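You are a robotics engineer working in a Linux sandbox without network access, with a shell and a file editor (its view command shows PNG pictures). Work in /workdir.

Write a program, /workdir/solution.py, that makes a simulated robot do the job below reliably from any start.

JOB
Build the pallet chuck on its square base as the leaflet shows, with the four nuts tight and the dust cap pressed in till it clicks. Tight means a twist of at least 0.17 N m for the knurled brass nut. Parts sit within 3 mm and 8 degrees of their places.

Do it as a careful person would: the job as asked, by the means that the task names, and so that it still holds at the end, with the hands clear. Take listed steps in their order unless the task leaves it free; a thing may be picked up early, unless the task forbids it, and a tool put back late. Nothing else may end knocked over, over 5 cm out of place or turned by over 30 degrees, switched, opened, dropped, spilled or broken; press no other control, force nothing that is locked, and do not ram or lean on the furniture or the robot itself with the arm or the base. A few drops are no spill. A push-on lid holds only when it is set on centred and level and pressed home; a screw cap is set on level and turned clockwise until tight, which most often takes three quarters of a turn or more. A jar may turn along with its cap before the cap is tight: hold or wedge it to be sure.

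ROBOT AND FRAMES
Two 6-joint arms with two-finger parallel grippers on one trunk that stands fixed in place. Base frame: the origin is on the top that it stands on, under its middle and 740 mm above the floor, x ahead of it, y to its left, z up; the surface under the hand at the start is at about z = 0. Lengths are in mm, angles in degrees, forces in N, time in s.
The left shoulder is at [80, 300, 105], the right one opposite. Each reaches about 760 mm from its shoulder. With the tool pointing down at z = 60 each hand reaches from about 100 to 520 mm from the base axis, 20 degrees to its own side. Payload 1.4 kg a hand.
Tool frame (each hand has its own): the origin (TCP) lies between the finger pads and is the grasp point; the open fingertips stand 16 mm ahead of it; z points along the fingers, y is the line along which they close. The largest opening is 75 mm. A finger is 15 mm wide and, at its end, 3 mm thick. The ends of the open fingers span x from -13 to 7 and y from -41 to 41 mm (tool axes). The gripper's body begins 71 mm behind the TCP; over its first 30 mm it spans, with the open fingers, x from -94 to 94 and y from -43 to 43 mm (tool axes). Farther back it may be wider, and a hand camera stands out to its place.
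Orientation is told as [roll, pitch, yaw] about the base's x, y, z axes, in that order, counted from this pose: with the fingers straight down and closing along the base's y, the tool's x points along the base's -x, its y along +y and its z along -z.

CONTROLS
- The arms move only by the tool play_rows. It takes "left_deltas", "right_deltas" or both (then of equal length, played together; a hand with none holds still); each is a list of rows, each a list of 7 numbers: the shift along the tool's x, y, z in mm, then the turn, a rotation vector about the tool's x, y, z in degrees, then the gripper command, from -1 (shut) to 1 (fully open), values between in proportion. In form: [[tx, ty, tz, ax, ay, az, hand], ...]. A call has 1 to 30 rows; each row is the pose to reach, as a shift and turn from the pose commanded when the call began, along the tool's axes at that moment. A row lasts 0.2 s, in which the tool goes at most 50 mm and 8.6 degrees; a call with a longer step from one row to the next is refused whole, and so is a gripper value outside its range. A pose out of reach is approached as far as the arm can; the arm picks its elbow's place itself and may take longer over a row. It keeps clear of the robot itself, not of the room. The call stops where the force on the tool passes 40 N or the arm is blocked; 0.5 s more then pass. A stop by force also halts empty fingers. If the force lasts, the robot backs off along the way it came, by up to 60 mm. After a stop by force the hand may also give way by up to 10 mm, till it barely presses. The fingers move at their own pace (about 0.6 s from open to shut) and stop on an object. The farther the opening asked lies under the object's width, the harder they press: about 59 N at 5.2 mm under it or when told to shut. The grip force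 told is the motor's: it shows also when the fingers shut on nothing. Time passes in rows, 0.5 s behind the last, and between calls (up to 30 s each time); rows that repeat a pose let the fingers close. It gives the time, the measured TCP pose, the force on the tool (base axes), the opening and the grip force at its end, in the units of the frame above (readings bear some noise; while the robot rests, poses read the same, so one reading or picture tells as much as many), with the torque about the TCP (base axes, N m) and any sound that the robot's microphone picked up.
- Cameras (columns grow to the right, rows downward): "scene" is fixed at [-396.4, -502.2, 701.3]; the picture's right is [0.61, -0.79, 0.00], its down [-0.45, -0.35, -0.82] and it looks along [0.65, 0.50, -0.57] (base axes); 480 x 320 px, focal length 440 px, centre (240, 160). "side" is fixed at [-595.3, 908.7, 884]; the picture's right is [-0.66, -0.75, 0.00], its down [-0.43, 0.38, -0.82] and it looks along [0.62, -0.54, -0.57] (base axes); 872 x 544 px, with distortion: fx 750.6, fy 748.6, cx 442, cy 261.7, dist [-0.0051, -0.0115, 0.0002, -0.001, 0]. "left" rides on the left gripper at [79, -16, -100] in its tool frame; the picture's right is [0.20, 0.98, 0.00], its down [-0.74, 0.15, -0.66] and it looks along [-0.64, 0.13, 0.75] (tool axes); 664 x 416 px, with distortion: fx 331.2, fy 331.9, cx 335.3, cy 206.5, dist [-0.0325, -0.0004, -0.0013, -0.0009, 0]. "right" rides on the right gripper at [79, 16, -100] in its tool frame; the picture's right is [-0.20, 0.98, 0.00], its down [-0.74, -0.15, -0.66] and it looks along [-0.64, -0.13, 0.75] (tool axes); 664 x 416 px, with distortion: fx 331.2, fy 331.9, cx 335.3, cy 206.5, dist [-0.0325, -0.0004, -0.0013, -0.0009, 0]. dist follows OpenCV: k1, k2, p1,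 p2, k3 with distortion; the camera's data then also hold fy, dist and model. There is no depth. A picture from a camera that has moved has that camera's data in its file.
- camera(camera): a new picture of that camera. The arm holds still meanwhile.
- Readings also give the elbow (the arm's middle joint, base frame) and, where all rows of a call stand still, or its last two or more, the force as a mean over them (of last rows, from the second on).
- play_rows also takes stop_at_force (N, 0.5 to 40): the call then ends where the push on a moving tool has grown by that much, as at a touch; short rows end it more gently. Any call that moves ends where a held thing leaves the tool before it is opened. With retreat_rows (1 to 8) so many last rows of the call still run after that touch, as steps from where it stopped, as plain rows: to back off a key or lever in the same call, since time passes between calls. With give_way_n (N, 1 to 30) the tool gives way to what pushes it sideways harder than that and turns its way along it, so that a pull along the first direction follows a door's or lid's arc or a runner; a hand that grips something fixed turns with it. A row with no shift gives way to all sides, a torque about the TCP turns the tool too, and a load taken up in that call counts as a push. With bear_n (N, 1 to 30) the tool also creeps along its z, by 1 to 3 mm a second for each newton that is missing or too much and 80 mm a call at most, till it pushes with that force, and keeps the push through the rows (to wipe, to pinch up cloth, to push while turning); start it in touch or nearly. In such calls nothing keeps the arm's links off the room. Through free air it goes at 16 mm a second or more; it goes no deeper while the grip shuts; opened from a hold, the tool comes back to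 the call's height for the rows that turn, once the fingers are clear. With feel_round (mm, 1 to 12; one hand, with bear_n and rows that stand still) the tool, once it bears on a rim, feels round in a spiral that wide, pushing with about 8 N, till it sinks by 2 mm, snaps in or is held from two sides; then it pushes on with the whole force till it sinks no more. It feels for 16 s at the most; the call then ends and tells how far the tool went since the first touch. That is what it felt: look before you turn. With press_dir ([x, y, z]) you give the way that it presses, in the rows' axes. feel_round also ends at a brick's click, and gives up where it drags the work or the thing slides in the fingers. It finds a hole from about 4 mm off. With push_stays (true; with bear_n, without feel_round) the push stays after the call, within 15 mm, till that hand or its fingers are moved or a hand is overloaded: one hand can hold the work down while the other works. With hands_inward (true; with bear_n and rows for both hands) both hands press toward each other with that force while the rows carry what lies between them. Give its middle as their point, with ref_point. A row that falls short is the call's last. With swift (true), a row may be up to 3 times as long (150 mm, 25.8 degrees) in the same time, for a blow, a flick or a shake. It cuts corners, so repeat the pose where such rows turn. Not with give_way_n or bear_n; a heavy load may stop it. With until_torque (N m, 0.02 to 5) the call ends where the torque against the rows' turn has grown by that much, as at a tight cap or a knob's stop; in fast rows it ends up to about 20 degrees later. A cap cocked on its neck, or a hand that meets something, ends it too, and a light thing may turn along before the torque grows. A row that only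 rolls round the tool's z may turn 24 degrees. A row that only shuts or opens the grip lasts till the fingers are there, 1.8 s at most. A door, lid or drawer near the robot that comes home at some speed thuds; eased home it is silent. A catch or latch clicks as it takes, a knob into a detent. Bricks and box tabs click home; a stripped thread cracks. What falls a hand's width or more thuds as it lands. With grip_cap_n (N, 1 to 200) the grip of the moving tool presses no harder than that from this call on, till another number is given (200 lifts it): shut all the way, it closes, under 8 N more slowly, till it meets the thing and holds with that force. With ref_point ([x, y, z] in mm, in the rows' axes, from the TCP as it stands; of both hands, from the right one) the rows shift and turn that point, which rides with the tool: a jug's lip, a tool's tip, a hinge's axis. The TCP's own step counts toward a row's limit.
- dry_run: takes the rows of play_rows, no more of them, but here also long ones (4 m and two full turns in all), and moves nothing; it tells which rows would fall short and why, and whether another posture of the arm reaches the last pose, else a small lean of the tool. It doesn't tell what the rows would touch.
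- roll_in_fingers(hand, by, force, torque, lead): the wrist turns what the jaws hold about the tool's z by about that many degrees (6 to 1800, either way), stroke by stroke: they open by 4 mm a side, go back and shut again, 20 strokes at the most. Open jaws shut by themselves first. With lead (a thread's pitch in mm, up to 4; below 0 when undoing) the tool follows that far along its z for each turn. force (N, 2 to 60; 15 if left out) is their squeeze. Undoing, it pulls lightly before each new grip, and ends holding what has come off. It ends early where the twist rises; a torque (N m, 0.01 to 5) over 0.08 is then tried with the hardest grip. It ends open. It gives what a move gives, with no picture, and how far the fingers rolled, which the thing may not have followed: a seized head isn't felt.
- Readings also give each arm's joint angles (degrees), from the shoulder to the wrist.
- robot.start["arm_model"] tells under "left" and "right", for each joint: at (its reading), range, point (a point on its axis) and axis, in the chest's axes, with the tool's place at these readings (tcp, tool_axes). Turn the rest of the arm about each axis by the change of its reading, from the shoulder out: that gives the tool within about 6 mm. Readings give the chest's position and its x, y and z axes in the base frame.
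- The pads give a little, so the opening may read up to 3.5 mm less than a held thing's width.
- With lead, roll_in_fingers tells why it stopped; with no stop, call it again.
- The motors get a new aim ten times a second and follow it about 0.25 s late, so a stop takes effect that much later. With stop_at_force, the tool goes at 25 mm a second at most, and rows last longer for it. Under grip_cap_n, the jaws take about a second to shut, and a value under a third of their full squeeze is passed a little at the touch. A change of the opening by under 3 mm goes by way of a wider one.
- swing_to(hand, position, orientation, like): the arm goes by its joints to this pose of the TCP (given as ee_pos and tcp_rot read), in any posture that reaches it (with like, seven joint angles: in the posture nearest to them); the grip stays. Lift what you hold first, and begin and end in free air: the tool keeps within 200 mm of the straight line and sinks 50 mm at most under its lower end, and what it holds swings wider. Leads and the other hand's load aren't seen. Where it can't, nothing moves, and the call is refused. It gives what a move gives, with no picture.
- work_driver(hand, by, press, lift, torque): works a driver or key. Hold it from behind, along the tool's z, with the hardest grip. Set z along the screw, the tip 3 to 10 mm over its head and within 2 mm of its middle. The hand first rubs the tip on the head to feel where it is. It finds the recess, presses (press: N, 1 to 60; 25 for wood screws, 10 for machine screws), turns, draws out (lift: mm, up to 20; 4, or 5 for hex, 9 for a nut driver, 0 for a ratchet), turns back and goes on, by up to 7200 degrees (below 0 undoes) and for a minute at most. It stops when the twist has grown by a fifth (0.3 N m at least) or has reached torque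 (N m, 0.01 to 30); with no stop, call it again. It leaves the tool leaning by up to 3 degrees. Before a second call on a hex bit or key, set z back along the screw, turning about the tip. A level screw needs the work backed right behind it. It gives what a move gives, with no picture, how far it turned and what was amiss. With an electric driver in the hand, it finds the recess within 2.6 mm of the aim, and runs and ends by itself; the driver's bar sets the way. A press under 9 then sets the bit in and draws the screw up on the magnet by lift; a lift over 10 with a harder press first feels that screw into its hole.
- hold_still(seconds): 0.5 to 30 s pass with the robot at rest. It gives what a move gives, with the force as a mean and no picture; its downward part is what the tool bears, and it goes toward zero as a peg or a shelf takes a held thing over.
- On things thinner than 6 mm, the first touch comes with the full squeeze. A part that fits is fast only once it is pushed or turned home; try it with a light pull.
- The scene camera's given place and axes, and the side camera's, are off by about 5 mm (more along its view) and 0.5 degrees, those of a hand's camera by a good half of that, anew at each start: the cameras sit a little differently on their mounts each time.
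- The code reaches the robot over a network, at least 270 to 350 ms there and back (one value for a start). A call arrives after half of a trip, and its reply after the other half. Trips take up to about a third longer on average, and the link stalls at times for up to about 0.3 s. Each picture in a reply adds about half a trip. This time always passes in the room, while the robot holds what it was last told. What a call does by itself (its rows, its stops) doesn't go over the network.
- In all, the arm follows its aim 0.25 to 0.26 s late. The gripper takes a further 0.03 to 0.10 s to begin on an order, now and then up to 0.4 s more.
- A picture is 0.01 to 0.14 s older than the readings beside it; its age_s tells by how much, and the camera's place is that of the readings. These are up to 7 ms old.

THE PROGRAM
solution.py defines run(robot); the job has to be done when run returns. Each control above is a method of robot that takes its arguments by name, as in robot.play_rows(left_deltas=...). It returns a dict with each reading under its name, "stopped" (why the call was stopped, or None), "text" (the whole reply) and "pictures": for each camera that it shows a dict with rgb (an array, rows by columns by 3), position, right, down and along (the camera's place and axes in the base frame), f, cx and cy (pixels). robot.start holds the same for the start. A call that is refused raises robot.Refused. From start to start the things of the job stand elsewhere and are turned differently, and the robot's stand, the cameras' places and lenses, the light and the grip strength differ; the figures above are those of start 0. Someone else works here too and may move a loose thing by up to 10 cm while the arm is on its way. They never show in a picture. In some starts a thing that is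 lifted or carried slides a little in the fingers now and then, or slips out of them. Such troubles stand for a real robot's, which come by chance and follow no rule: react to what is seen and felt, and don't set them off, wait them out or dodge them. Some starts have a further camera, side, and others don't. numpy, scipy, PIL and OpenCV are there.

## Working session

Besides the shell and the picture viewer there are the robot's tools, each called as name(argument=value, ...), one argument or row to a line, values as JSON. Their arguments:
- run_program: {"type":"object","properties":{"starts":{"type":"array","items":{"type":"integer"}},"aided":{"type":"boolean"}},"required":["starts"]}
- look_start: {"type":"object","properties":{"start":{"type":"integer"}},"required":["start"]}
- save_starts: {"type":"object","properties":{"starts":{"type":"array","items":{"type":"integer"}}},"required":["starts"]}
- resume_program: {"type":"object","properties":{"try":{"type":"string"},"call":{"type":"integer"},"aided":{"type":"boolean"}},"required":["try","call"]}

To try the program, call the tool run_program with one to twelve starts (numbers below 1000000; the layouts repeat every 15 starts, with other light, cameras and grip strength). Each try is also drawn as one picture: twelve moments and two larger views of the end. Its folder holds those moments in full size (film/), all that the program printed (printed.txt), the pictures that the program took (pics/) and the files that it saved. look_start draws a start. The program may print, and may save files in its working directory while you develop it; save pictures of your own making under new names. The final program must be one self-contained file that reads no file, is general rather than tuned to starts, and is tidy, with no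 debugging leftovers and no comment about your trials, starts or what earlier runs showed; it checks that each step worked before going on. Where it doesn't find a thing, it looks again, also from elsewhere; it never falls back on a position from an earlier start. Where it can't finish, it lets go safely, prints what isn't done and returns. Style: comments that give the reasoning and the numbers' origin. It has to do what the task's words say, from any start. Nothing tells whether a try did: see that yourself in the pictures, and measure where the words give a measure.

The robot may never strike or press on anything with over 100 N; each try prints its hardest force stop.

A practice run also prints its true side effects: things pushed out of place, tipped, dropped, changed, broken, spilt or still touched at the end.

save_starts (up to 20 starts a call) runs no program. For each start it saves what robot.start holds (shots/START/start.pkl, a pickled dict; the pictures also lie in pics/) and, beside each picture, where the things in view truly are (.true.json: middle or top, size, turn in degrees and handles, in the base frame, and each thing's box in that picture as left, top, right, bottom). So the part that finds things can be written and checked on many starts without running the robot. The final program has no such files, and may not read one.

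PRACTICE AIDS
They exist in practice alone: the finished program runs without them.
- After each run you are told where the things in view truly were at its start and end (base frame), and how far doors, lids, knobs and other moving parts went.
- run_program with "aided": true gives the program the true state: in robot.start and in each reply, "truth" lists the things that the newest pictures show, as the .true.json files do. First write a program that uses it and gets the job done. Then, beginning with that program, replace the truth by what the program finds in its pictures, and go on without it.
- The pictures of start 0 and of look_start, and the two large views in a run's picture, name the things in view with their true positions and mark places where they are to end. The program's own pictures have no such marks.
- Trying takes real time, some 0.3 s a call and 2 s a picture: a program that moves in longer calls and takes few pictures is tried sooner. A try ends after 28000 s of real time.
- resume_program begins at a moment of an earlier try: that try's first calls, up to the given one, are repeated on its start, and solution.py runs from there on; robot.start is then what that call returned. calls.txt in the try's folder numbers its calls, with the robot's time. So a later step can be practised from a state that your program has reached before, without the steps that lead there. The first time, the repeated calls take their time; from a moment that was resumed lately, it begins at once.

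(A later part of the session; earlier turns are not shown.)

```bash
cd /workdir && cat src/d_arm.py
```

```text
# ---------------------------------------------------------------------------------- arms

class Linkage:
    """Closed-form kinematics of one arm, with the sizes from the robot's arm model.

    A posture q is (swing, shoulder, elbow, wrist pitch, wrist lean, roll). It is zero with
    the upper arm upright, the forearm ahead and the fingers down; the joints turn about
    z, y, y, y, x and z. Points in the arm's plane are complex: height + i * reach.
    """
    AXES = np.eye(3)[[2, 1, 1, 1, 0, 2]]
    ZERO = np.array([0., 0., 90., 90., 90., 0.])  # the joints' readings in that posture

    def __init__(self, model, chest):
        real = [i for i, axis in enumerate(model['axis']) if any(axis)]
        at, limits, points, axes = (np.array(model[key], float)[real]
                                    for key in ('at', 'range', 'point', 'axis'))
        moved, joints, signs = shift(*chest), [], []
        for point, axis, angle, own in zip(points, axes, self.ZERO - at, self.AXES):
            joints.append(apply(moved, point))
            signs.append(np.sign(moved[:3, :3] @ axis @ own))
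            moved = moved @ about(point, turn(*unit(axis) * angle))
        self.limits = np.sort((limits - self.ZERO[:, None]) * np.array(signs)[:, None]).T
        self.limits[0, 2] = -62  # the elbow is straight, and so of no use, at -76
        self.foot = joints[0] * [1, 1, 0]
        wrist = np.r_[joints[5][:2], joints[4][2]]  # where the last two axes cross
        self.hand = shift(*apply(moved, model['tcp']) - wrist) @ DOWN
        plane = [complex(p[2], p[0] - self.foot[0]) for p in (*joints[1:4], wrist)]
        self.links = np.diff(plane, prepend=0)

    def joints(self, q):
        """The shoulder, the elbow, the wrist's pitch joint and the wrist's centre."""
        plane = np.cumsum(self.links * np.exp(1j * np.radians(np.cumsum([0, *q[1:4]]))))
        swing = math.radians(q[0])
        return self.foot + np.array([plane.imag * math.cos(swing),
                                     plane.imag * math.sin(swing), plane.real]).T

    def forward(self, q):
        pose = turn(z=q[0]) @ turn(y=q[1] + q[2] + q[3]) @ turn(x=q[4]) @ turn(z=q[5])
        pose[:3, 3] = self.joints(q)[3]
        return pose @ self.hand

    def inverse(self, pose):
        """The elbow-up posture, whatever the joints' limits; None if it is too far."""
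        wrist = pose @ inv(self.hand)
        x, y, z = wrist[:3, 3] - self.foot
        swing = bearing((x, y))
        rest = turn(z=-swing) @ wrist
        pitch = math.atan2(rest[0, 2], rest[2, 2])
        mount, upper, fore, last = self.links
        span = complex(z, math.hypot(x, y)) - mount - last * cmath.exp(1j * pitch)
        cosine = (abs(span) ** 2 + abs(upper) ** 2 - abs(fore) ** 2) / (2 * abs(span * upper))
        if abs(cosine) >= 1:
            return None
        shoulder = cmath.phase(span / upper) - math.acos(cosine)
        forearm = cmath.phase((span - upper * cmath.exp(1j * shoulder)) / fore)
        return np.array([swing, *np.degrees([
            shoulder, forearm - shoulder, pitch - forearm,
            -math.asin(max(-1, min(1, rest[1, 2]))), math.atan2(rest[1, 0], rest[1, 1])])])

    def margin(self, q):
        """How far a posture is from the nearest joint limit."""
        return -90. if q is None else min((q - self.limits[0]).min(), (self.limits[1] - q).min())


class Flaws:
    """How an arm truly lies, given its motors' posture. Its numbers are fitted to pictures."""
    # Usual value and spread of: the six joints' zeros, the sag of the four joints that bear
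    # weight, the swing's backlash, the foot's shift and tilt, the fingertips' shift, and
    # the camera's turn about them.
    USUAL, SPREAD = np.array(
        [(0, .5), (0, .8), (0, 1), (0, 3), (0, 2), (0, 3), (.3, .3), (.25, .4), (.6, .5), (.75, .4),
         (.1, .05), (0, 1.5), (0, 1.5), (1, 1.5), (0, .25), (-.65, .35),
         (0, .6), (0, .6), (-.7, 1), (0, .3), (0, .3), (0, .3)]).T

    def __init__(self, linkage, home, numbers):
        self.linkage, self.home, self.numbers = linkage, home, numbers
        self.zeros, self.sags, self.backlash, foot, tilt, tips, camera = np.split(
            numbers, [6, 10, 11, 14, 16, 19])
        self.foot, self.tips, self.camera = turn(*tilt), shift(*tips), turn(*camera)
        # The reading of the TCP's place is right in the home posture.
        off = linkage.forward(home) - self.tool(home)
        self.foot = shift(*off[:3, 3] + foot) @ self.foot

    def changed(self, change):
        return Flaws(self.linkage, self.home, self.numbers + change)

    def bends(self, q):
        """By how much each joint is off: sag goes with the level lever of what it bears."""
        upper, fore, hand, lean, roll = np.radians([*np.cumsum(q[1:4]), *q[4:]])
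        wrist = -math.sin(hand) - .1 * math.cos(roll)
        elbow = math.cos(fore - .24) + .3 * wrist
        levers = (.9 * math.sin(upper) + .55 * elbow, elbow, wrist,
                  .2 * math.sin(roll) - math.sin(lean))
        return self.zeros + [0, *self.sags * levers, 0]

    def tool(self, q, slack=0.):
        """slack, from -1 to 1, is where the swing's motor stands in its backlash."""
        q = q + self.bends(q)
        q[:1] -= slack * self.backlash
        return self.foot @ self.linkage.forward(q) @ self.tips

    def posture(self, tool):
        """The motors' posture for a true pose of the tool, or None if it is out of reach."""
        true = self.linkage.inverse(inv(self.foot) @ tool @ inv(self.tips))
        if true is None:
            return None
        q = true - self.bends(true - self.bends(true))
        return q if self.linkage.margin(q) > 1 else None


class Arm:
    """One arm with its camera. Callers deal in true poses of the tool, or in postures."""

    def __init__(self, robot, name, sounds):
        self.robot, self.name, self.reply, self.sounds = robot, name, robot.start, sounds
        self.side = 1 if name == 'left' else -1
        self.linkage = Linkage(robot.start['arm_model'][name], robot.start['chest position'])
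        self.q = self.aim = self.linkage.inverse(self.read())  # as read, and as commanded
        self.flaws = Flaws(self.linkage, self.q, Flaws.USUAL)
        self.slack, self.hang = 0., np.zeros(6)
        self.in_step = True  # whether aim is just what the robot holds as its command
        self.asked, self.force = 75., 200  # the opening and the squeeze that the fingers are told
        self.held = None  # the Thing in the fingers, with its pose in the tool frame
        self.caution = 0.  # by how much elbow_room has proved too generous
        self.find_camera(robot.start['pictures'][name])

    def read(self):
        pose = shift(*self.reply[self.name + '_ee_pos'])
        pose[:3, :3] = Rotation.from_euler('xyz', self.reply[self.name + '_tcp_rot'],
                                           degrees=True).as_matrix()
        return pose @ DOWN

    @property
    def tool(self):
        return self.flaws.tool(self.q, self.slack)

    @property
    def opening(self):
        return self.reply[self.name + '_gripper_width']

    @property
    def push(self):
        return self.reply[self.name + '_wrist_force'][2]

    @property
    def twist(self):
        """The torque against a clockwise turn, in N m."""
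        return self.reply[self.name + '_moment'][2]

    def find_camera(self, picture):
        """The camera sits up to 7 mm off its given place; the open fingers show where."""
        given = shift(*picture['position'])
        given[:3, :3] = Rotation.from_matrix(
            np.transpose([picture[axis] for axis in ('right', 'down', 'along')])).as_matrix()
        view = View(picture, inv(self.read()) @ given)
        rows = np.array([(*a + (b - a) * t, *unit(b - a), 1)
                         for line in fingers(FINGER, self.opening) for a, b in zip(line, line[1:])
                         for t in np.linspace(0, 1, int(3 + norm(b - a) / 3.5))[1:-1]])
        shifts = np.vstack([square(10, .75).reshape(-1, 3) + z * UP for z in range(-14, 15, 2)])
        shifts = shifts @ view.pose[:3, :3].T
        scores = view.agreement(rows, np.eye(4), shifts, cv2.GaussianBlur(view.grain, (0, 0), 1.5))
        seen, _ = view.align(rows, shift(*shifts[scores.argmax()]), (8, 8, 8, .5, .5, .5),
                             (6, 4, 3, 2, 2))
        self.mount = view.pose = shift(*-seen[:3, 3]) @ view.pose
        view.block_hand(0)
        self.window = view  # in the tool frame: what shows past the shut fingers

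    def camera(self, q, slack, flaws):
        return flaws.tool(q, slack) @ flaws.camera @ self.mount

    def look(self):
        picture = self.robot.camera(camera=self.name)['pictures'][self.name]
        view = View(picture, self.mount, self.window.wood)
        view.block_hand(self.opening)
        view.shot = Shot(self, self.q, self.slack)
        view.pose = view.shot.pose()
        return view

    def note(self, reply):
        """Takes in the readings of a reply."""
        self.reply, before = reply, self.q
        self.sounds += re.findall(r'\b(click|snap|pop)', reply['text'])
        q = self.linkage.inverse(self.read())
        self.q = self.aim if q is None else q
        self.slack = np.clip(self.slack + (self.q[0] - before[0]) / .1, -1, 1)

    def steps(self, postures, pace=45, sweep=8):
        """Postures from the first to the last, near enough to each other to be rows."""
        steps = []
        for a, b in zip(postures, postures[1:]):
            poses = [self.linkage.forward(q) for q in np.linspace(a, b, 6)]
            sixes = 5 * np.array([between(*pair) for pair in zip(poses, poses[1:])])
            count = max(norm(sixes[:, :3], axis=1).max() / pace,
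                        norm(sixes[:, 3:], axis=1).max() / sweep)
            steps += list(np.linspace(a, b, 2 + int(count))[1:])
        return steps

    def play(self, postures, pace=45, swift=False):
        """Goes through postures; pace is the way per row."""
        steps = self.steps([self.aim, *postures], pace, 25 if swift else 8)
        for begin in range(0, len(steps), 30):
            start, some = self.linkage.forward(self.aim), steps[begin:begin + 30]
            rows = [[*map(float, between(start, self.linkage.forward(q))),
                     float(self.asked / 37.5 - 1)] for q in some]
            try:
                reply = self.robot.play_rows(**{self.name + '_deltas': rows},
                                             grip_cap_n=self.force, swift=swift)
            except self.robot.Refused as refusal:
                raise Trouble(f'a move was refused: {refusal}') from None
            self.aim = some[-1]
            self.note(reply)
            if reply['stopped'] or 'out of reach' in reply['text']:
                self.aim, self.in_step = self.q, False
                if 'meet the robot' in reply['text']:
                    self.caution = min(self.caution + 3, 9)
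                raise Trouble(f'the {self.name} arm stopped: {reply["stopped"] or "out of reach"}')

    def fall_in_step(self):
        """Rows count from the last command, which a stop changes; swing_to sets it anew."""
        pose = self.linkage.forward(self.aim)
        angles = Rotation.from_matrix((pose @ DOWN)[:3, :3]).as_euler('xyz', degrees=True)
        try:
            self.note(self.robot.swing_to(
                hand=self.name, position=pose[:3, 3].tolist(), orientation=angles.tolist(),
                like=list(self.reply[self.name + '_joint angles'])))
            self.in_step = True
        except self.robot.Refused:
            pass  # the command is only a little off, and the next journey tries again

    def reach(self, tool):
        q = self.flaws.posture(tool)
        if q is None:
            raise Trouble(f'{tool[:3, 3].round()} is out of the {self.name} arm\'s reach')
        return q

    def elbow_room(self, q, opening):
        """How much nearer the hand may come to the robot, to about 5 mm. The distances
        that the robot keeps are read off its dry runs: from the gripper's body, its camera
        and its fingers to the upper arm's axis and to a slab inside each arm's foot."""
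        shoulder, elbow = self.linkage.joints(q)[:2]
        points = apply(self.linkage.forward(q), [(-40, 0, -84), (82, -18 * self.side, -145),
                                                 (-2, opening / 2, 3), (-2, -opening / 2, 3)])
        along, upper = unit(elbow - shoulder), points - shoulder
        upper -= np.outer(np.maximum(upper @ along, 0), along)
        feet = np.maximum(abs(abs(points) - abs(self.linkage.foot)) - [10, 80, 53], 0)
        gaps = norm([upper, feet], axis=2) - [[118, 68, 56, 56], [102, 32, 39, 39]]
        return gaps.min() - self.caution

    def eased(self, tool):
        """The posture for a pose in free air. If it takes that, the fingers are tilted
        outward to reach it, and the hand is moved outward to keep off the arm."""
        out = unit((tool[:3, 3] - self.linkage.foot) * [1, 1, 0])
        for way in range(0, 150, 5):
            tilted = (self.flaws.posture(shift(*out * way) @ about(
                tool[:3, 3], turn(*np.cross(out, UP) * tilt)) @ tool) for tilt in range(0, 50, 3))
            q = next((q for q in tilted if q is not None), None)
            if q is None or self.elbow_room(q, max(self.opening, self.asked)) > 10:
                return q
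        return None

    def perch(self, swing, radius, roll, z=170):
        """The posture with the fingers down at a place given from the arm's own foot."""
        return self.eased(shift(*self.linkage.foot) @ turn(z=swing) @ shift(radius, 0, z)
                          @ turn(z=roll) @ DOWN)

    def hang_free(self):
        """Notes by how much the arm, with its load, hangs off its command in free air."""
        self.hang = self.aim - self.q

    def line(self, tool, pace=20):
        """Goes straight to a pose. What the arm now lies off its command is made up for, but
        only 4 mm more than in free air: more is no friction but a touch, and would press."""
        start = self.tool
        six = between(start, tool)
        lag = self.linkage.forward(self.aim) - self.linkage.forward(self.q + self.hang)
        trim = self.hang + (self.aim - self.q - self.hang) * 4 / max(4, norm(lag[:3, 3]))
        trim[:1] += self.slack * self.flaws.backlash
        shares = np.linspace(0, 1, 2 + int(max(norm(six[:3]) / 12, norm(six[3:]) / 7)))[1:-1]
        way = [self.flaws.posture(start @ step(six * share)) for share in shares]
        self.play([q + trim for q in way + [self.reach(tool)] * 2 if q is not None], pace)

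    def settle(self, tool, tolerance, free=False):
        """The joints stick and slip by a millimetre, so corrects till the readings agree.
        Returns the miss that is left. free: the pose lies in free air."""
        for tries in range(8):
            miss = norm((tool - self.tool)[:3, 3] * [1, 1, .4])
            if miss < tolerance * (1 + tries / 8) or tries == 7:
                return miss
            if free and tries == 2:
                self.hang_free()
            self.line(tool)

    def rub(self, tool, radius):
        """Circles round a pose in a widening spiral. Sideways the arm is as soft as
        0.2 N/mm, so a part that finds its hole meanwhile stays in it."""
        way = [self.flaws.posture(shift(*apply(turn(z=45 * i), (radius * min(1, .3 + i / 18), 0, 0)))
                                  @ tool) for i in range(20)] + [self.reach(tool)] * 2
        self.play([q + self.hang for q in way if q is not None])

    def grip(self, opening, force=200):
        self.asked, self.force = min(opening, 75.), force
        self.play([self.aim])

    def lift(self, rise):
        """Slowly up; but in one go after a stop, as rows that end too near the robot are void."""
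        q = self.eased(shift(z=rise) @ self.tool)
        if q is not None and self.in_step:
            self.line(self.flaws.tool(q), 9)
        elif q is not None:
            self.play([q])

    def let_go(self):
        """Takes the strain off first, or the arm would spring aside as the fingers open."""
        self.hang = np.zeros(6)
        if self.asked == 0:
            self.play([self.q], 8)
            self.held = None
            self.grip(self.opening + 5)
        self.lift(25)


class Shot:
    """Where an arm stood for a picture."""

    def __init__(self, arm, q, slack):
        self.arm, self.q, self.slack = arm, q, slack
        back = inv(self.pose())
        # How the camera moves, in its own frame, with a hundredth of each of the flaws.
        self.nudges = np.array([back @ arm.camera(q, slack, arm.flaws.changed(change))
                                for change in .01 * np.eye(len(Flaws.USUAL))])

    def pose(self):
        return self.arm.camera(self.q, self.slack, self.arm.flaws)
```

```bash
cd /workdir && cat src/e_bench.py
```

```text
# --------------------------------------------------------------------------------- bench

# Swing, radius and roll of the left arm's views; with the right arm's mirrored ones they
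# cover all that the arms can reach.
SURVEY = [(40, 150, 0), (40, 250, 60), (20, 350, 60), (20, 350, 0), (0, 350, 100),
          (-20, 350, 100), (-70, 300, 0), (-20, 300, -100), (-10, 350, -100)]
ASIDES = (0, 0), (-14, 60), (10, 30)  # added to swing and radius, to see it all from elsewhere
PARKED = 55, 210, 0
# The robot's own fixed parts: the camera pole with its foot, and the arms' feet.
FIXTURES = Shape(Prism(1, 0, 75, 48), Prism(1, 0, 600, 30), Prism(1, 120, 600, 60, 0, -45, -45),
                 *(Prism(1, 0, 140, 42, 0, 60, y) for y in (300, -300)))


class Thing:
    """A part at one place, with the fits that saw it there."""

    def __init__(self, kind, pose):
        self.kind, self.pose, self.sightings = kind, pose, []
        self.rests = pose[2, 3]  # its true height; the pose takes on the cameras' errors

    @property
    def solid(self):
        return self.kind.shape, self.pose

    @property
    def fallen(self):
        return tilt_of(self.pose) > 45

    def gap(self, pose):
        return norm(self.pose[:2, 3] - pose[:2, 3])

    def note(self, view, fit):
        self.sightings.append((view.shot, inv(view.pose) @ fit.pose, fit.weight))


@lru_cache
def hand_points(arm, opening):
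    """Points on the gripper's surface, its camera and its wrist, in the tool frame."""
    outline = np.array([(8.6, 23, -55), (8.3, 6.4, -14), (7.5, 3, 16), (7.5, 0, 16), (-5.4, 0, 16),
                        (-49.6, 1.4, -38), (-49.6, 14, -38), (-5.4, 3, 16)])
    finger = np.vstack([np.linspace(a, b, 2 + int(norm(b - a) / 5))
                        for a, b in zip(outline, outline[1:])])
    palm = [(x, y, z) for x in range(-94, 7, 14) for y in range(-49, 50, 14)
            for z in (-66, -85, -105) if z == -66 or x == -94 or abs(y) == 49]
    camera = [arm.mount[:3, 3] + (x, y, z) for x, z in ((-15, -5), (12, 14), (32, -8))
              for y in (-22, 0, 22)]
    wrist = [(x, y, z) for x in (-80, -8) for y in (-36, 36) for z in (-170, -250)]
    return np.vstack([*fingers(finger, opening), palm, camera, wrist])


class Bench:
    """The two arms and what they know of the things on the top."""
    CELL, CORNER = 6, np.array([-150, -840, 0])  # of the grid that holds the clutter
    SPAN = 600  # the parts lie within 500 of the base, the next workplace's from 650 on

    def __init__(self, robot):
        self.sounds = []  # of catches that took or let go
        self.arms = Arm(robot, 'left', self.sounds), Arm(robot, 'right', self.sounds)
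        self.active, self.goal = self.arms[0], self.arms[0].q  # the arm at work, and where
        self.base = None
        self.trail = []  # where a part may have got out of sight
        self.finds = []  # where such parts were found, or seemed to be
        self.loose = []  # parts that stand on the top
        self.fitted = []  # parts on the base, with their poses in its frame
        self.landmarks = []  # all things as they once stood, for the arms' calibration
        self.clutter = None  # each grid cell's distance from things that are not parts
        self.bare = None  # where the bare top was seen

    def built(self, without=None):
        return Stack([(BASE.shape, np.eye(4))]
                     + [thing.solid for thing in self.fitted if thing is not without])

    def solids(self, without=None):
        solids = [thing.solid for thing in self.loose if thing is not without]
        return solids + ([(self.built(without), self.base.pose)] if self.base else [])

    def look_up(self, grid, points):
        cells = np.moveaxis(points - self.CORNER, -1, 0) / self.CELL
        return map_coordinates(grid, cells[:grid.ndim], order=1, mode='nearest')

    def bareness(self, points):
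        """How far the bare top reaches round each point."""
        return self.look_up(self.CELL * distance_transform_edt(self.bare), points)

    def clearance(self, points, without=None):
        """How far each point is from all that stands on the top."""
        gaps = Stack([(FIXTURES, np.eye(4)), *self.solids(without)]).distance(points)
        if self.clutter is None:
            return gaps
        return np.minimum(gaps, self.look_up(self.clutter, points))

    def travel(self, arm, goal):
        """Up, across and down to a posture, no higher than it takes to pass over all."""
        if goal is None:
            raise Trouble(f'the {arm.name} arm does not reach that far')
        if arm is not self.active:
            self.park(self.active)
        self.active, self.goal = arm, goal
        self.cross(arm, goal)

    def park(self, arm):
        self.cross(arm, arm.perch(PARKED[0] * arm.side, *PARKED[1:]))

    def cross(self, arm, goal):
        body = hand_points(arm, max(arm.opening, arm.asked))
        if arm.held:
            body = np.vstack([body, apply(arm.held.pose, arm.held.kind.shape.rims[::2, :3])])
        ends, ways = (arm.flaws.tool(arm.aim), arm.flaws.tool(goal)), []
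        # The leaflet is too tall to pass over; round it, the arm swings drawn in.
        drawn_in = [arm.perch(q[0], 280, .8 * q[5]) for q in (arm.aim, goal)]
        for via, z in product(([], [q for q in drawn_in if q is not None]),
                              range(int(min(*(end[2, 3] for end in ends), 220)), 230, 12)):
            up, down = ([arm.eased(shift(z=rise) @ end) for rise in
                         np.arange(z - end[2, 3], 1, -35)[::-1]] for end in ends)
            up, down = ([end] + [q for q in leg if q is not None]
                        for end, leg in ((arm.aim, up), (goal, down)))
            points = np.array([apply(arm.flaws.tool(q), body) for q in
                               [up[-1], *arm.steps([up[-1], *via, down[-1]], 15)]])
            # Loose parts are up to 34 high, and may have been moved unseen.
            gaps = np.minimum(self.clearance(points), points[..., 2] - 24).min(1)
            if gaps.min() >= min(gaps[0], 2):  # from a tight place, any way out will do
                ways.append((min(gaps.min(), 16) - z / 100 - len(via), up, via, down))
            if gaps.min() >= 16:
                break
        if not ways:
            raise Trouble(f'the {arm.name} arm has no clear way')
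        _, up, via, down = max(ways, key=first)
        if not arm.in_step:
            arm.play(up)
            arm.fall_in_step()
            up = up[-1:]
        # The arm follows a row late, so corners and the end are held for one.
        arm.play(up[1:] + up[1:][-1:] + via + down[-1:] + down[::-1] + [goal])
        if norm((arm.tool - ends[1])[:3, 3]) > 25:  # sag and friction make 10 at the most
            raise Trouble(f'something holds the {arm.name} arm back')
        arm.hang_free()

    # ---- finding things

    def calibrate(self, rounds=1, doubt=1.):
        """Fits the arms' flaws and the landmarks' places to all sightings at once."""
        size = len(Flaws.USUAL)
        for _ in range(rounds):
            normal = np.diag(np.tile(Flaws.SPREAD, 2) ** -2)
            slope = normal @ np.concatenate([a.flaws.numbers - Flaws.USUAL for a in self.arms])
            system, moves = np.c_[normal, slope], []
            for thing in self.landmarks:
                own = sum(self.equations(thing, *seen, doubt) for seen in thing.sightings)
                move = np.linalg.solve(own[:3, :3] + 1e-6 * np.eye(3), own[:3, 3:])
                system += own[3:, 3:] - own[3:, :3] @ move  # with the thing's place eliminated
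                moves.append(move)
            change = -np.linalg.solve(system[:, :-1], system[:, -1])
            for arm, own in zip(self.arms, (change[:size], change[size:])):
                arm.flaws = arm.flaws.changed(own)
            for thing, move in zip(self.landmarks, moves):
                x, y, yaw = -move @ np.r_[change, 1]
                thing.pose = thing.pose @ shift(x, y) @ turn(z=yaw)

    def equations(self, thing, shot, seen, weight, doubt):
        """A sighting's normal equations in the thing's x, y and yaw and both arms' flaws."""
        size, pose = len(Flaws.USUAL), shot.pose() @ seen
        yaw = yaw_of(pose) - yaw_of(thing.pose)
        same = turn(z=yaw - (wrap(yaw, thing.kind.period) if thing.kind.period else 0))
        nudges = inv(seen) @ shot.nudges @ seen / .01
        table = np.zeros((6, 2 * size + 4))
        table[:2, :2], table[5, 2] = -same[:2, :2].T, -1
        column = 3 + size * self.arms.index(shot.arm)
        table[:, column:column + size] = np.c_[
            nudges[:, :3, 3], np.degrees(nudges[:, [2, 0, 1], [1, 2, 0]])].T
        table[:, -1] = miss = between(thing.pose @ same, pose)
        # Shiny, rounded edges are found less exactly than the base's and the cover's.
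        doubt *= 1 if thing.kind in (BASE, COVER) else 2.5
        noise = doubt * np.array([.45, .45, .45, .12, .12, .12 if thing.kind.period else 99])
        weight = np.linalg.inv(np.linalg.inv(weight + 1e-4 * np.eye(6)) + np.diag(noise ** 2))
        return table[:, :-1].T @ weight @ table / (1 + miss @ weight @ miss / 9)

    def viewpoint(self, arm, target, roll):
        """The nearest clear posture with this roll that has the target's surroundings in view."""
        probes = square(60, 30).reshape(-1, 3) + target
        way, options = target - arm.linkage.foot, []
        for radius in range(160, 401 if self.clutter is None else 501, 40):
            for swing in bearing(way) + np.arange(-36, 37, 9):
                q = arm.perch(swing, radius, roll, 160)
                if q is not None and abs(swing) < 95:
                    points = apply(inv(arm.flaws.tool(q)), probes)
                    shown = sample(arm.window.open, arm.window.project(points[None])).mean()
                    options.append((shown - norm(points[12] - arm.mount[:3, 3]) / 600, q))
        body = hand_points(arm, 0)
        for _, q in sorted(options, key=lambda option: -option[0]):
            if self.clearance(apply(arm.flaws.tool(q), body)).min() > 30:
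                return q
        return None

    def tour(self, arm, postures):
        """A picture from each of the postures that the arm can get to."""
        for q in postures:
            arm.asked = 0 if arm.held else 2  # shut fingers hide the least
            try:
                self.travel(arm, q)
            except Trouble as trouble:
                if arm.held:
                    raise
                print(f'Leaving out a view: {trouble}.')
                say('SKIP', trouble, q)  # dev
            else:
                yield arm.look()

    def circle(self, arm, target, rolls):
        return self.tour(arm, (self.viewpoint(arm, target, roll * arm.side) for roll in rolls))

    def sweep(self, aside, farther):
        """Pictures of the whole top."""
        return [view for arm in self.arms for view in self.tour(arm, [
            arm.perch((swing + aside) * arm.side, radius + farther, roll * arm.side)
            for swing, radius, roll in SURVEY])]

    def spot_base(self, view):
        """Looks for the base with a camera that may be off by 30 mm and 7 degrees."""
        eye = view.pose[:3, 3]
        where = (self.base.pose[:3, 3], 90) if self.base else (eye * [1, 1, 0], 450)
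        for spot, _ in view.spots(BASE, *where)[:3]:
            ray = spot + 32 * UP - eye
            poses = [shift(*spot + ray * z / ray[2]) @ turn(z=yaw)
                     for z in (-30, -15, 0, 15, 30) for yaw in range(0, 180, 15)]
            fit = view.search(BASE.shape, poses, square(9, 1.5), (20, 20, 20, 5, 5, 8),
                              tries=4, reaches=(8, 8, 6, 4, 3, 2))
            fit = max((view.fit(BASE.shape, fit.pose @ turn(z=yaw), (20, 20, 20, 5, 5, 8),
                                reaches=(6, 4, 3, 2, 2)) for yaw in (0, 90)),
                      key=lambda fit: fit.score)  # only the pockets tell these two apart
            if fit.score > .6 and fit.shown > .45:
                if not self.base:
                    self.base = Thing(BASE, upright(fit.pose, 0))
                    self.landmarks.append(self.base)
                self.base.note(view, fit)
                self.calibrate(2, doubt=20)
                self.calibrate(2)
                return

    def survey(self):
        """Finds the base, calibrates the arms on it, and then maps all else."""
        views = []
        for aside in ASIDES:
            for view in leaf_through(self.sweep(*aside)):
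                self.spot_base(view)
                views.append(view)
            if self.base:
                break
        else:
            raise Hopeless('the base is nowhere to be seen')
        for arm in self.arms[::-1]:
            middle = self.base.pose[:3, 3] + 30 * UP
            for view in leaf_through(self.circle(arm, middle, (-90, -30, 30, 90))):
                self.spot_base(view)
                views.append(view)
        for _ in range(2):  # the parts found first sharpen the calibration for the second go
            self.loose, self.landmarks = [], [self.base]
            self.gather(views, KINDS[1:])
            self.calibrate(3)
        self.chart(views)
        for aside in ASIDES[1:]:
            missing = [kind for kind in KINDS[1:] if self.missing(kind)]
            if missing:
                say('AGAIN', [kind.name for kind in missing])  # dev
                views += self.sweep(*aside)
                self.gather(views, missing)
                self.chart(views)
        say('SURVEY', [sum(s[0].arm is a for s in self.base.sightings) for a in self.arms], 'missing', [(k.name, self.missing(k)) for k in KINDS[1:] if self.missing(k)], [(t.kind.name[:3], *t.pose[:2, 3].round().astype(int), len(t.sightings)) for t in [self.base] + self.loose])  # dev

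    def missing(self, kind):
        return kind.count - sum(thing.kind is kind for thing in self.loose + self.fitted)

    def forget(self, thing):
        self.loose.remove(thing)
        self.trail = [thing.pose[:3, 3]]

    def gather(self, views, kinds):
        """Adds the parts of these kinds that show best in the views."""
        candidates, finds = [], {kind.name: [] for kind in kinds}
        for view in leaf_through(views):
            for kind in kinds:
                finds[kind.name] += [(merit, fit, view) for merit, fit in view.detect(kind)
                                     if self.base.gap(fit.pose) < self.SPAN]
        for kind in kinds:
            found = sorted(finds[kind.name], key=first, reverse=True)
            while found:
                thing, best = Thing(kind, upright(found[0][1].pose, kind.rests)), {}
                for merit, fit, view in found:
                    if thing.gap(fit.pose) < 9 and view not in best:
                        best[view] = merit
                        thing.note(view, fit)
                found = [entry for entry in found if thing.gap(entry[1].pose) >= 9]
                merit = sum(merit ** 2 for merit in list(best.values())[:3])
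                if merit > .3:
                    candidates.append((merit, thing))
        for merit, thing in self.cross_check(candidates, views):
            if self.missing(thing.kind) and not any(
                    self.overlap(thing, other) for other in [self.base] + self.loose):
                self.loose.append(thing)
                self.landmarks.append(thing)

    @staticmethod
    def cross_check(candidates, views):
        """Sifts and ranks (merit, thing): what only looks like a part, as a tray's corner
        does, fails to do so in most of the views near it."""
        scores = {thing: [] for _, thing in candidates}
        for view in leaf_through(views):
            for thing, own in scores.items():
                far = norm(view.pose[:3, 3] - thing.pose[:3, 3])
                if far < 560 and view.edges(*thing.solid)[1] > .6:
                    fit = view.tinted(thing.kind).search(thing.kind.shape, [thing.pose],
                                                         square(4, 1), (2, 2, 1, .4, .4, 5))
                    own.append((far, fit.score))
        checked = [(np.median([score for _, score in sorted(scores[thing])[:5]] or .4),
                    merit, thing) for merit, thing in candidates]
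        return sorted([(merit * score ** 2, thing) for score, merit, thing in checked
                       if score > .3], key=first, reverse=True)

    @staticmethod
    def overlap(one, other):
        small, large = sorted((one, other), key=lambda thing: thing.kind.shape.radius)
        middle = apply(inv(large.pose), small.pose[:3, 3]) * [1, 1, 0] + 4 * UP
        # The base's brass air fittings stand out by 13 mm and look like nuts.
        return large.kind.shape.distance(middle) < .6 * small.kind.shape.radius + (
            8 if large.kind is BASE else 2)

    def suspects(self, kind, views, middle, half, levels):
        """The places round a point whose colours suit a lost part, best first."""
        _, inner, outer, colour = kind.bands[0]
        beyond = max(kind.shape.radius, kind.shape.height / 2) + 8
        bands = (0, inner, outer, colour), (0, beyond, beyond + 8, '-' + colour)
        points = np.array([square(half, 3) + (*middle[:2], z) for z in levels])
        likeness, seen = np.zeros(points.shape[:3]), 1
        for view in leaf_through(views):
            likeness += np.array([view.likeness(bands, level, 3) for level in points])
            seen += np.array([sample(view.open, view.project(level)) for level in points])
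        for level, own in zip(points, likeness):
            borne = (level[..., 2] < 25) | (self.clearance(level) < beyond)
            own *= borne & self.vacant(kind, level, 3)
        likeness /= seen * np.where(self.bareness(points[0]) < 7, 3, 1)  # clutter has all colours
        while likeness.max() > .06:
            spot = points.reshape(-1, 3)[likeness.argmax()]
            likeness[norm(points - spot, axis=-1) < beyond] = 0
            yield spot

    def vacant(self, kind, points, room):
        """Whether a part seen with its middle at a point is not just a known look-alike."""
        known = Stack([*self.solids(), (FITTINGS, self.base.pose)])
        return (known.distance(points) > room) | (kind.count == 1)

    def doubt(self, kind, pose):
        """What speaks against a find: a tray's corner fits a key block nearly as well as a
        real one, and chance fits abound among the edges of other things."""
        middle, rims = apply(pose, [kind.shape.middle]), apply(pose, kind.shape.rims[:, :3])
        lowest = kind.shape.lowest(pose)
        if lowest < -5 or not self.vacant(kind, middle, 4):
            return 1
        again = 1 + sum(norm(middle - place) < 10 for place in self.finds) / 2
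        if lowest > 5:  # then it must lie on something
            return again * (.2 if self.clearance(rims).min() < 4 else .3)
        return again * .35 * (self.bareness(middle)[0] < 4)

    def hunt(self, kind, near, seats):
        """The pose of a lost part within a hand's span of a point, or None. It may lie on
        other things, or have fallen right into one of its seats."""
        arm = min(self.arms, key=lambda arm: norm(near - arm.linkage.foot))
        views = list(self.circle(arm, near, (-70, 0, 70)))
        spots = [apply(self.base.pose @ seat, kind.shape.middle) for seat in seats
                 if self.base.gap(shift(*near)) < 150]
        if views:
            spots += islice(self.suspects(kind, views, near, 150, range(6, 95, 8)), 8)
        panel, found = Panel(view.tinted(kind) for view in views), [(.36, None)]
        for spot in spots:
            score, pose = panel.locate(kind, spot, self.solids())
            seated = any(self.sits(kind, pose, seat) for seat in seats)
            found.append((score - (0 if seated else self.doubt(kind, pose)), pose))
            say('  spot', spot, score, found[-1][0], apply(pose, kind.shape.middle), tilt_of(pose))  # dev
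            if found[-1][0] > .7:
                break
        for view in views: trace('hunt', view, [(kind.shape, max(found[1:], key=first, default=(0, shift(*near)))[1])])  # dev
        return max(found, key=first)[1]

    def sits(self, kind, pose, seat):
        """Whether a part is down in its seat, which then centres it."""
        off, (low, high) = inv(self.base.pose @ seat) @ pose, leeway(kind)
        return (norm(off[:2, 3]) < 4.5 and low < off[2, 3] < high
                and tilt_of(off) < 8 and abs(wrap(yaw_of(off), kind.period or 1)) < 8)

    def chart(self, views):
        """Maps the clutter (trays, leaflets, the neighbour's things): all the space that no
        view saw through to the wood."""
        cells = self.CORNER + self.CELL * np.moveaxis(np.indices((170, 280, 1))[..., 0], 0, -1)
        heights = self.CELL * np.arange(50)
        taken = np.ones((*cells.shape[:2], len(heights)), bool)
        seen = np.zeros(cells.shape[:2], bool)
        for view in leaf_through(views):
            # The opening drops the small brown spots in the leaflet's drawings.
            wood = cv2.morphologyEx(cv2.medianBlur(view.colours['wood'], 5), cv2.MORPH_OPEN,
                                    np.ones((9, 9))) * view.open
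            seen |= sample(view.open, view.project(cells)) > .9
            for level, z in enumerate(heights[:16]):
                taken[..., level] &= sample(wood, view.project(cells + (z + 2) * UP)) < .6
        self.bare = ~taken[..., 0]
        ground = taken[..., 0] & seen
        for arm in self.arms:  # their feet stand on plates as thin as card
            ground &= (abs(cells - arm.linkage.foot)[..., :2] > [48, 112]).any(2)
        for thing in [self.base] + self.loose:
            near = thing.kind.shape.distance(apply(inv(thing.pose), cells) * [1, 1, 0] + 4 * UP)
            ground &= near > 14
            self.bare |= (near < 8) & (thing.kind is not SEAL)  # the seal's stand stays
        ground = cv2.morphologyEx(np.uint8(ground), cv2.MORPH_OPEN, np.ones((3, 3)))
        tops = self.CELL * np.logical_and.accumulate(taken, 2).sum(2) * ground
        tops = cv2.morphologyEx(np.float32(tops), cv2.MORPH_CLOSE, np.ones((5, 5)))
        # Things are lowest on the robot's side: the leaflet faces it and leans back by 28.
        rows = np.arange(len(tops))[:, None]
        depth = rows - np.maximum.accumulate(rows * self.bare)
        depth = np.where(depth < rows, depth, distance_transform_edt(tops))  # off the top
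        depth[np.flatnonzero(self.bare.sum(1) > 20)[-1]:] = len(tops)  # the wall behind it
        self.clutter = self.distances(np.minimum(tops, 25 + 1.9 * self.CELL * depth), heights)

    def distances(self, tops, heights):
        """Each cell's distance from a relief. Tall things are mapped well enough for the
        depth inside them to count too; low ones seem up to 40 higher than they are."""
        grid = np.full((*tops.shape, len(heights)), 1e6, np.float32)
        for z in heights[heights < tops.max()]:
            level = np.float32(self.CELL * distance_transform_edt(tops <= z))[..., None]
            np.minimum(grid, level ** 2 + np.float32(heights - z) ** 2, grid)
        grid = np.sqrt(grid)
        for level, z in enumerate(heights):
            inward = self.CELL * distance_transform_edt(tops > max(z, 70))
            grid[..., level] -= np.maximum(np.minimum(inward, tops - z) - self.CELL, 0)
        return grid
```

```bash
cd /workdir && cat src/f_job.py
```

```text
# -------------------------------------------------------------------------------- planning

TIP = shift(7, 0, 16.5)  # the fingertips' corner on the camera's side, in the tool frame

# A step of the leaflet. seats: the parts' poses on the base. entry: the height at which a
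# part first meets what guides it. The fingers close on `width`, `rim` beside the part's axis
# and with their tips `low` above its underside, and they squeeze with `force`.
Step = namedtuple('Step', 'kind seats entry width rim low force')
NUTS = Step(NUT, [shift(*xy, 76) for xy in STUDS], 81, 22, 0, 2, 30)
CAPPING = Step(CAP, [shift(z=77)], 85, 22, 0, 11, 40)
STEPS = (
    Step(SEAL, [shift(z=22)], 32, 14.3, 41.7, 0, 30),
    Step(SPRING, [shift(*xy, 21.7) for xy in POCKETS], 32, 12, 0, 13, 30),
    Step(BARREL, [shift(z=26)], 32, 15, 41, 21, 200),
    Step(PISTON, [shift(z=47.3)], 60, 28, 0, 11, 200),
    Step(CAGE, [shift(z=57)], 72, 40, 0, 4, 40),
    Step(COVER, [shift(z=60.2)], 81, 58, 0, 11, 200),
    NUTS,
    Step(KEY, [turn(z=90 * i) @ shift(45, 0, 64.3) for i in range(4)], 70.3, 12, 0, 11, 40),
    CAPPING)

# take: the tool's pose in the thing's frame. seat: where that frame is to go, on the base.
Plan = namedtuple('Plan', 'cost arm thing take width seat')


class Planner(Bench):
    """Chooses the arm, the hold and the way."""
    BEARABLE = 150  # a plan that costs more has the hand 13 mm deep in something

    def __init__(self, robot):
        super().__init__(robot)
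        self.shunned = []  # (arm, posture) in which the present part has given trouble

    @staticmethod
    def holds(step):
        """The ways to hold a part: (tool's pose in the part's frame, width, cost). Far
        places take fingers that are tilted outward, and those at an arm's foot inward."""
        for tilt in (0, 8, 16, 24, 32, 38, -12, -24, -33, -40):
            low = step.low + 12.4 * math.sin(math.radians(max(0, -tilt)))  # the tip's width
            ahead = max(tilt / 12, -tilt / 30) - 7.5  # keeps the pads across the part's axis
            for yaw, rim in product((0, 90) if step.kind is KEY else [0], {step.rim, -step.rim}):
                yield (turn(z=yaw) @ shift(ahead, rim, low) @ turn(y=-tilt) @ DOWN @ inv(TIP),
                       20 if yaw else step.width, (tilt / 12) ** 2 + 2 * (tilt < 0))

    def strain(self, arm, tool, rise, opening, without):
        """What speaks against a pose of the tool that is come to from `rise` above."""
        low = arm.flaws.posture(tool)
        high = None if low is None else arm.flaws.posture(shift(z=rise) @ tool)
        if high is None:
            return math.inf
        margin = min(arm.linkage.margin(low), arm.linkage.margin(high))
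        joints = arm.linkage.joints(low)
        links = np.linspace(*joints[[0, 3], :2], 20)  # as seen from above
        room = min(arm.elbow_room(low, opening), arm.elbow_room(high, opening))
        body = hand_points(arm, opening)
        points = np.vstack([apply(tool, body), joints[2:]])
        gaps = self.clearance(points, without)
        # Away from the fingertips, the top itself is in the way too; the wrist's joints are fat.
        girth = np.r_[5 * (body[:, 2] < -15) + 3 * (body[:, 2] < -60), 55, 55]
        gaps = np.where(girth, np.minimum(gaps, points[:, 2]) - girth, gaps)
        return (max(0, 8 - margin) ** 2 / 4 + max(0, 4 - gaps.min()) ** 2 / 2
                + (max(0, 18 - room) / 3) ** 2
                + (max(0, 105 - norm(links, axis=1).min()) / 8) ** 2  # the camera pole
                + (low[5] / 90) ** 2
                + (norm(tool[:2, 3] - arm.linkage.foot[:2]) / 450) ** 2
                + sum(8 * math.exp(-(norm(low - q) / 25) ** 2)
                      for other, q in self.shunned if other is arm))

    def plan(self, step, things, seats, rise, skews=(0,)):
        """The easiest way for one arm to bring one of the things to one of the seats."""
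        period = step.kind.period or 15
        turns = [turn(z=yaw) for yaw in range(0, 360, period)]
        # The cover is square, but its ring may be gripped at any heading.
        headings = skews if step.kind is KEY else range(0, period, 15)
        seats, plans = [seat @ same for seat in seats for same in turns], []
        for arm, heading, (hold, width, cost) in product(self.arms, headings, self.holds(step)):
            hold, cost = turn(z=heading) @ hold, cost + abs(heading) / 3 * (step.kind is KEY)
            take, thing, same = min(
                ((self.strain(arm, thing.pose @ same @ hold, 18, width + 14, thing), thing, same)
                 for thing in things for same in turns), key=first)
            if take < math.inf:
                put, seat = min(
                    ((self.strain(arm, self.base.pose @ seat @ hold, rise, width + 3, thing), seat)
                     for seat in seats), key=first)
                plans.append(Plan(cost + take + put, arm, thing, same @ hold, width,
                                  seat @ inv(same)))
        return min(plans, key=first, default=Plan(math.inf, *[None] * 5))

    def free_spots(self, kind, ideal, without=None):
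        """A few bare places near a point that have room for a part, as poses on the base."""
        points = square(240, 12).reshape(-1, 3) + ideal * [1, 1, 0]
        room = np.minimum(self.clearance(points + 5 * UP, without), self.bareness(points))
        room -= kind.shape.radius
        costs = norm((points - ideal)[:, :2], axis=1) - 6 * np.minimum(room, 30)
        costs[room < 5], spots = math.inf, []
        while len(spots) < 6 and costs.min() < math.inf:
            spots.append(points[costs.argmin()])
            costs[norm(points - spots[-1], axis=1) < 60] = math.inf
        return [inv(self.base.pose) @ shift(*spot) for spot in spots]

    def route(self, step, things, seats, detour):
        """The plan for the next carry, and whether it ends on the base. A part that no one
        hold brings there with ease is first set down between the arms."""
        # The finger inside the seal meets the boss, so the seal is let go from there.
        seats = [upright(seat, step.entry) if step.kind is SEAL else seat for seat in seats]
        rise = self.passing(step) - seats[0][2, 3]
        direct = self.plan(step, things, seats, rise)
        routes = [(direct.cost, direct, True)]
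        if direct.cost > 16 and detour:
            spots = self.free_spots(step.kind, np.array([240, 0, 0]))
            for spot in [spot @ turn(z=yaw) for spot in spots
                         for yaw in range(0, step.kind.period or 1, 45)][:16]:
                # On this leg a key block may as well be taken askew, by its corners.
                there = self.plan(step, things, [spot], 30, skews=(0, -22, 22))
                onward = self.plan(step, [Thing(step.kind, self.base.pose @ spot)], seats, rise)
                routes.append((there.cost + onward.cost + 8, there, False))
        cost, plan, final = min(routes, key=first)
        if cost > self.BEARABLE:
            raise Trouble(f'no arm can get at the {step.kind.name}')
        say('PLAN', step.kind.name, cost, direct.cost, final, plan.arm.name, plan.thing.pose[:2, 3], 180 - tilt_of(plan.take), plan.width)  # dev
        return plan, final

    def handy_spots(self, arm, kind, near, without=None):
        """Free places between a point and where an arm moves best, at all headings."""
        ideal = (near + arm.linkage.foot + [280, 0, 0]) / 2
        return [spot @ turn(z=yaw) for spot in self.free_spots(kind, ideal, without)
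                for yaw in range(0, 360, 15)]

    def righting(self, thing, ends):
        """The plan to tip a fallen part up by a quarter turn. It is taken with the fingers
        tilted one way and set down with them tilted the other, as far as the top lets them; it
        tips the last 9 degrees by itself. If there is no room for that, it is laid where there
        is. ends: the turns about the upright after which it looks the same."""
        shape, plans, over = thing.kind.shape, [], tilt_of(thing.pose) > 135
        middle = apply(thing.pose, shape.middle)
        # Tilted fingers reach 9 below the point between their pads.
        z = max(middle[2], shape.lowest(thing.pose) + 10)
        ways = [(-36, 45, 0), (43, -38, 180)] + [
            (tilt, tilt, yaw) for tilt in (0, 20, 36, -30) for yaw in ([0] if over else (0, 90))]
        for arm, end in product(self.arms, range(0, 360, 30) if over else ends):
            spots = self.handy_spots(arm, thing.kind, middle, thing)
            pose, holds = about(middle, turn(z=end)) @ thing.pose, []
            for taken, given, yaw in ways:
                level = shift(*(middle + 4 * pose[:3, 2])[:2], z - 2 * (taken == 0)) @ turn(
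                    z=bearing(pose[:, 0 if over else 2]) + yaw)
                holds.append(inv(pose) @ level @ turn(y=-taken) @ DOWN @ shift(-1, 0, -10))
                stance = turn(y=taken - given) @ inv(level) @ pose
                _, ys, zs = apply(stance, shape.rims[:, :3]).T
                stance, width = shift(z=-zs.min()) @ stance, np.ptp(ys)
                cost = self.strain(arm, pose @ holds[-1], 18, width + 14, thing)
                for spot in spots if cost < self.BEARABLE else []:
                    there = self.base.pose @ spot @ stance
                    put = self.strain(arm, there @ holds[-1], 30, width + 6, thing)
                    if taken == given and put < self.BEARABLE:  # the next hold counts too
                        put += 15 + self.strain(arm, there @ holds[0], 18, 40, thing)
                    elif over:
                        anew = holds[-1] @ about(10 * UP, turn(y=given - taken))
                        put += self.strain(arm, there @ anew, 18, 40, thing)
                    plans.append((cost + put, pose,
                                  Plan(cost + put, arm, thing, holds[-1], width, spot @ stance)))
        if not plans:
            raise Trouble(f'no arm can get at the fallen {thing.kind.name}')
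        _, thing.pose, plan = min(plans, key=first)
        say('RIGHT', plan.cost, plan.arm.name, 180 - tilt_of(thing.pose @ plan.take), tilt_of(plan.seat), plan.width, (self.base.pose @ plan.seat)[:3, 3])  # dev
        return plan

    @staticmethod
    def passing(step):
        """The height at which a part arrives over its seat; rings stay above the studs."""
        return 91 if step.rim else step.entry + 12

    def stroke(self, nut):
        """The longest clockwise stroke round a nut: the arm, and its tool's poses on the nut."""
        strokes = []
        for arm, (hold, _, cost) in product(self.arms, self.holds(NUTS)):
            pose = self.base.pose @ upright(nut.pose, 70)
            ahead, takes = bearing(pose[:3, 3] - arm.linkage.foot) - yaw_of(pose), []
            for yaw in range(120, -121, -12):
                take = turn(z=ahead + yaw) @ hold
                takes = takes + [take] if self.strain(arm, pose @ take, 26, 36, nut) < 12 else []
                strokes.append((cost - len(takes), arm, takes))
        _, arm, takes = min(strokes, key=first)
        if len(takes) < 3:
            raise Trouble('no arm has room to turn the nut')
        return arm, takes
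```

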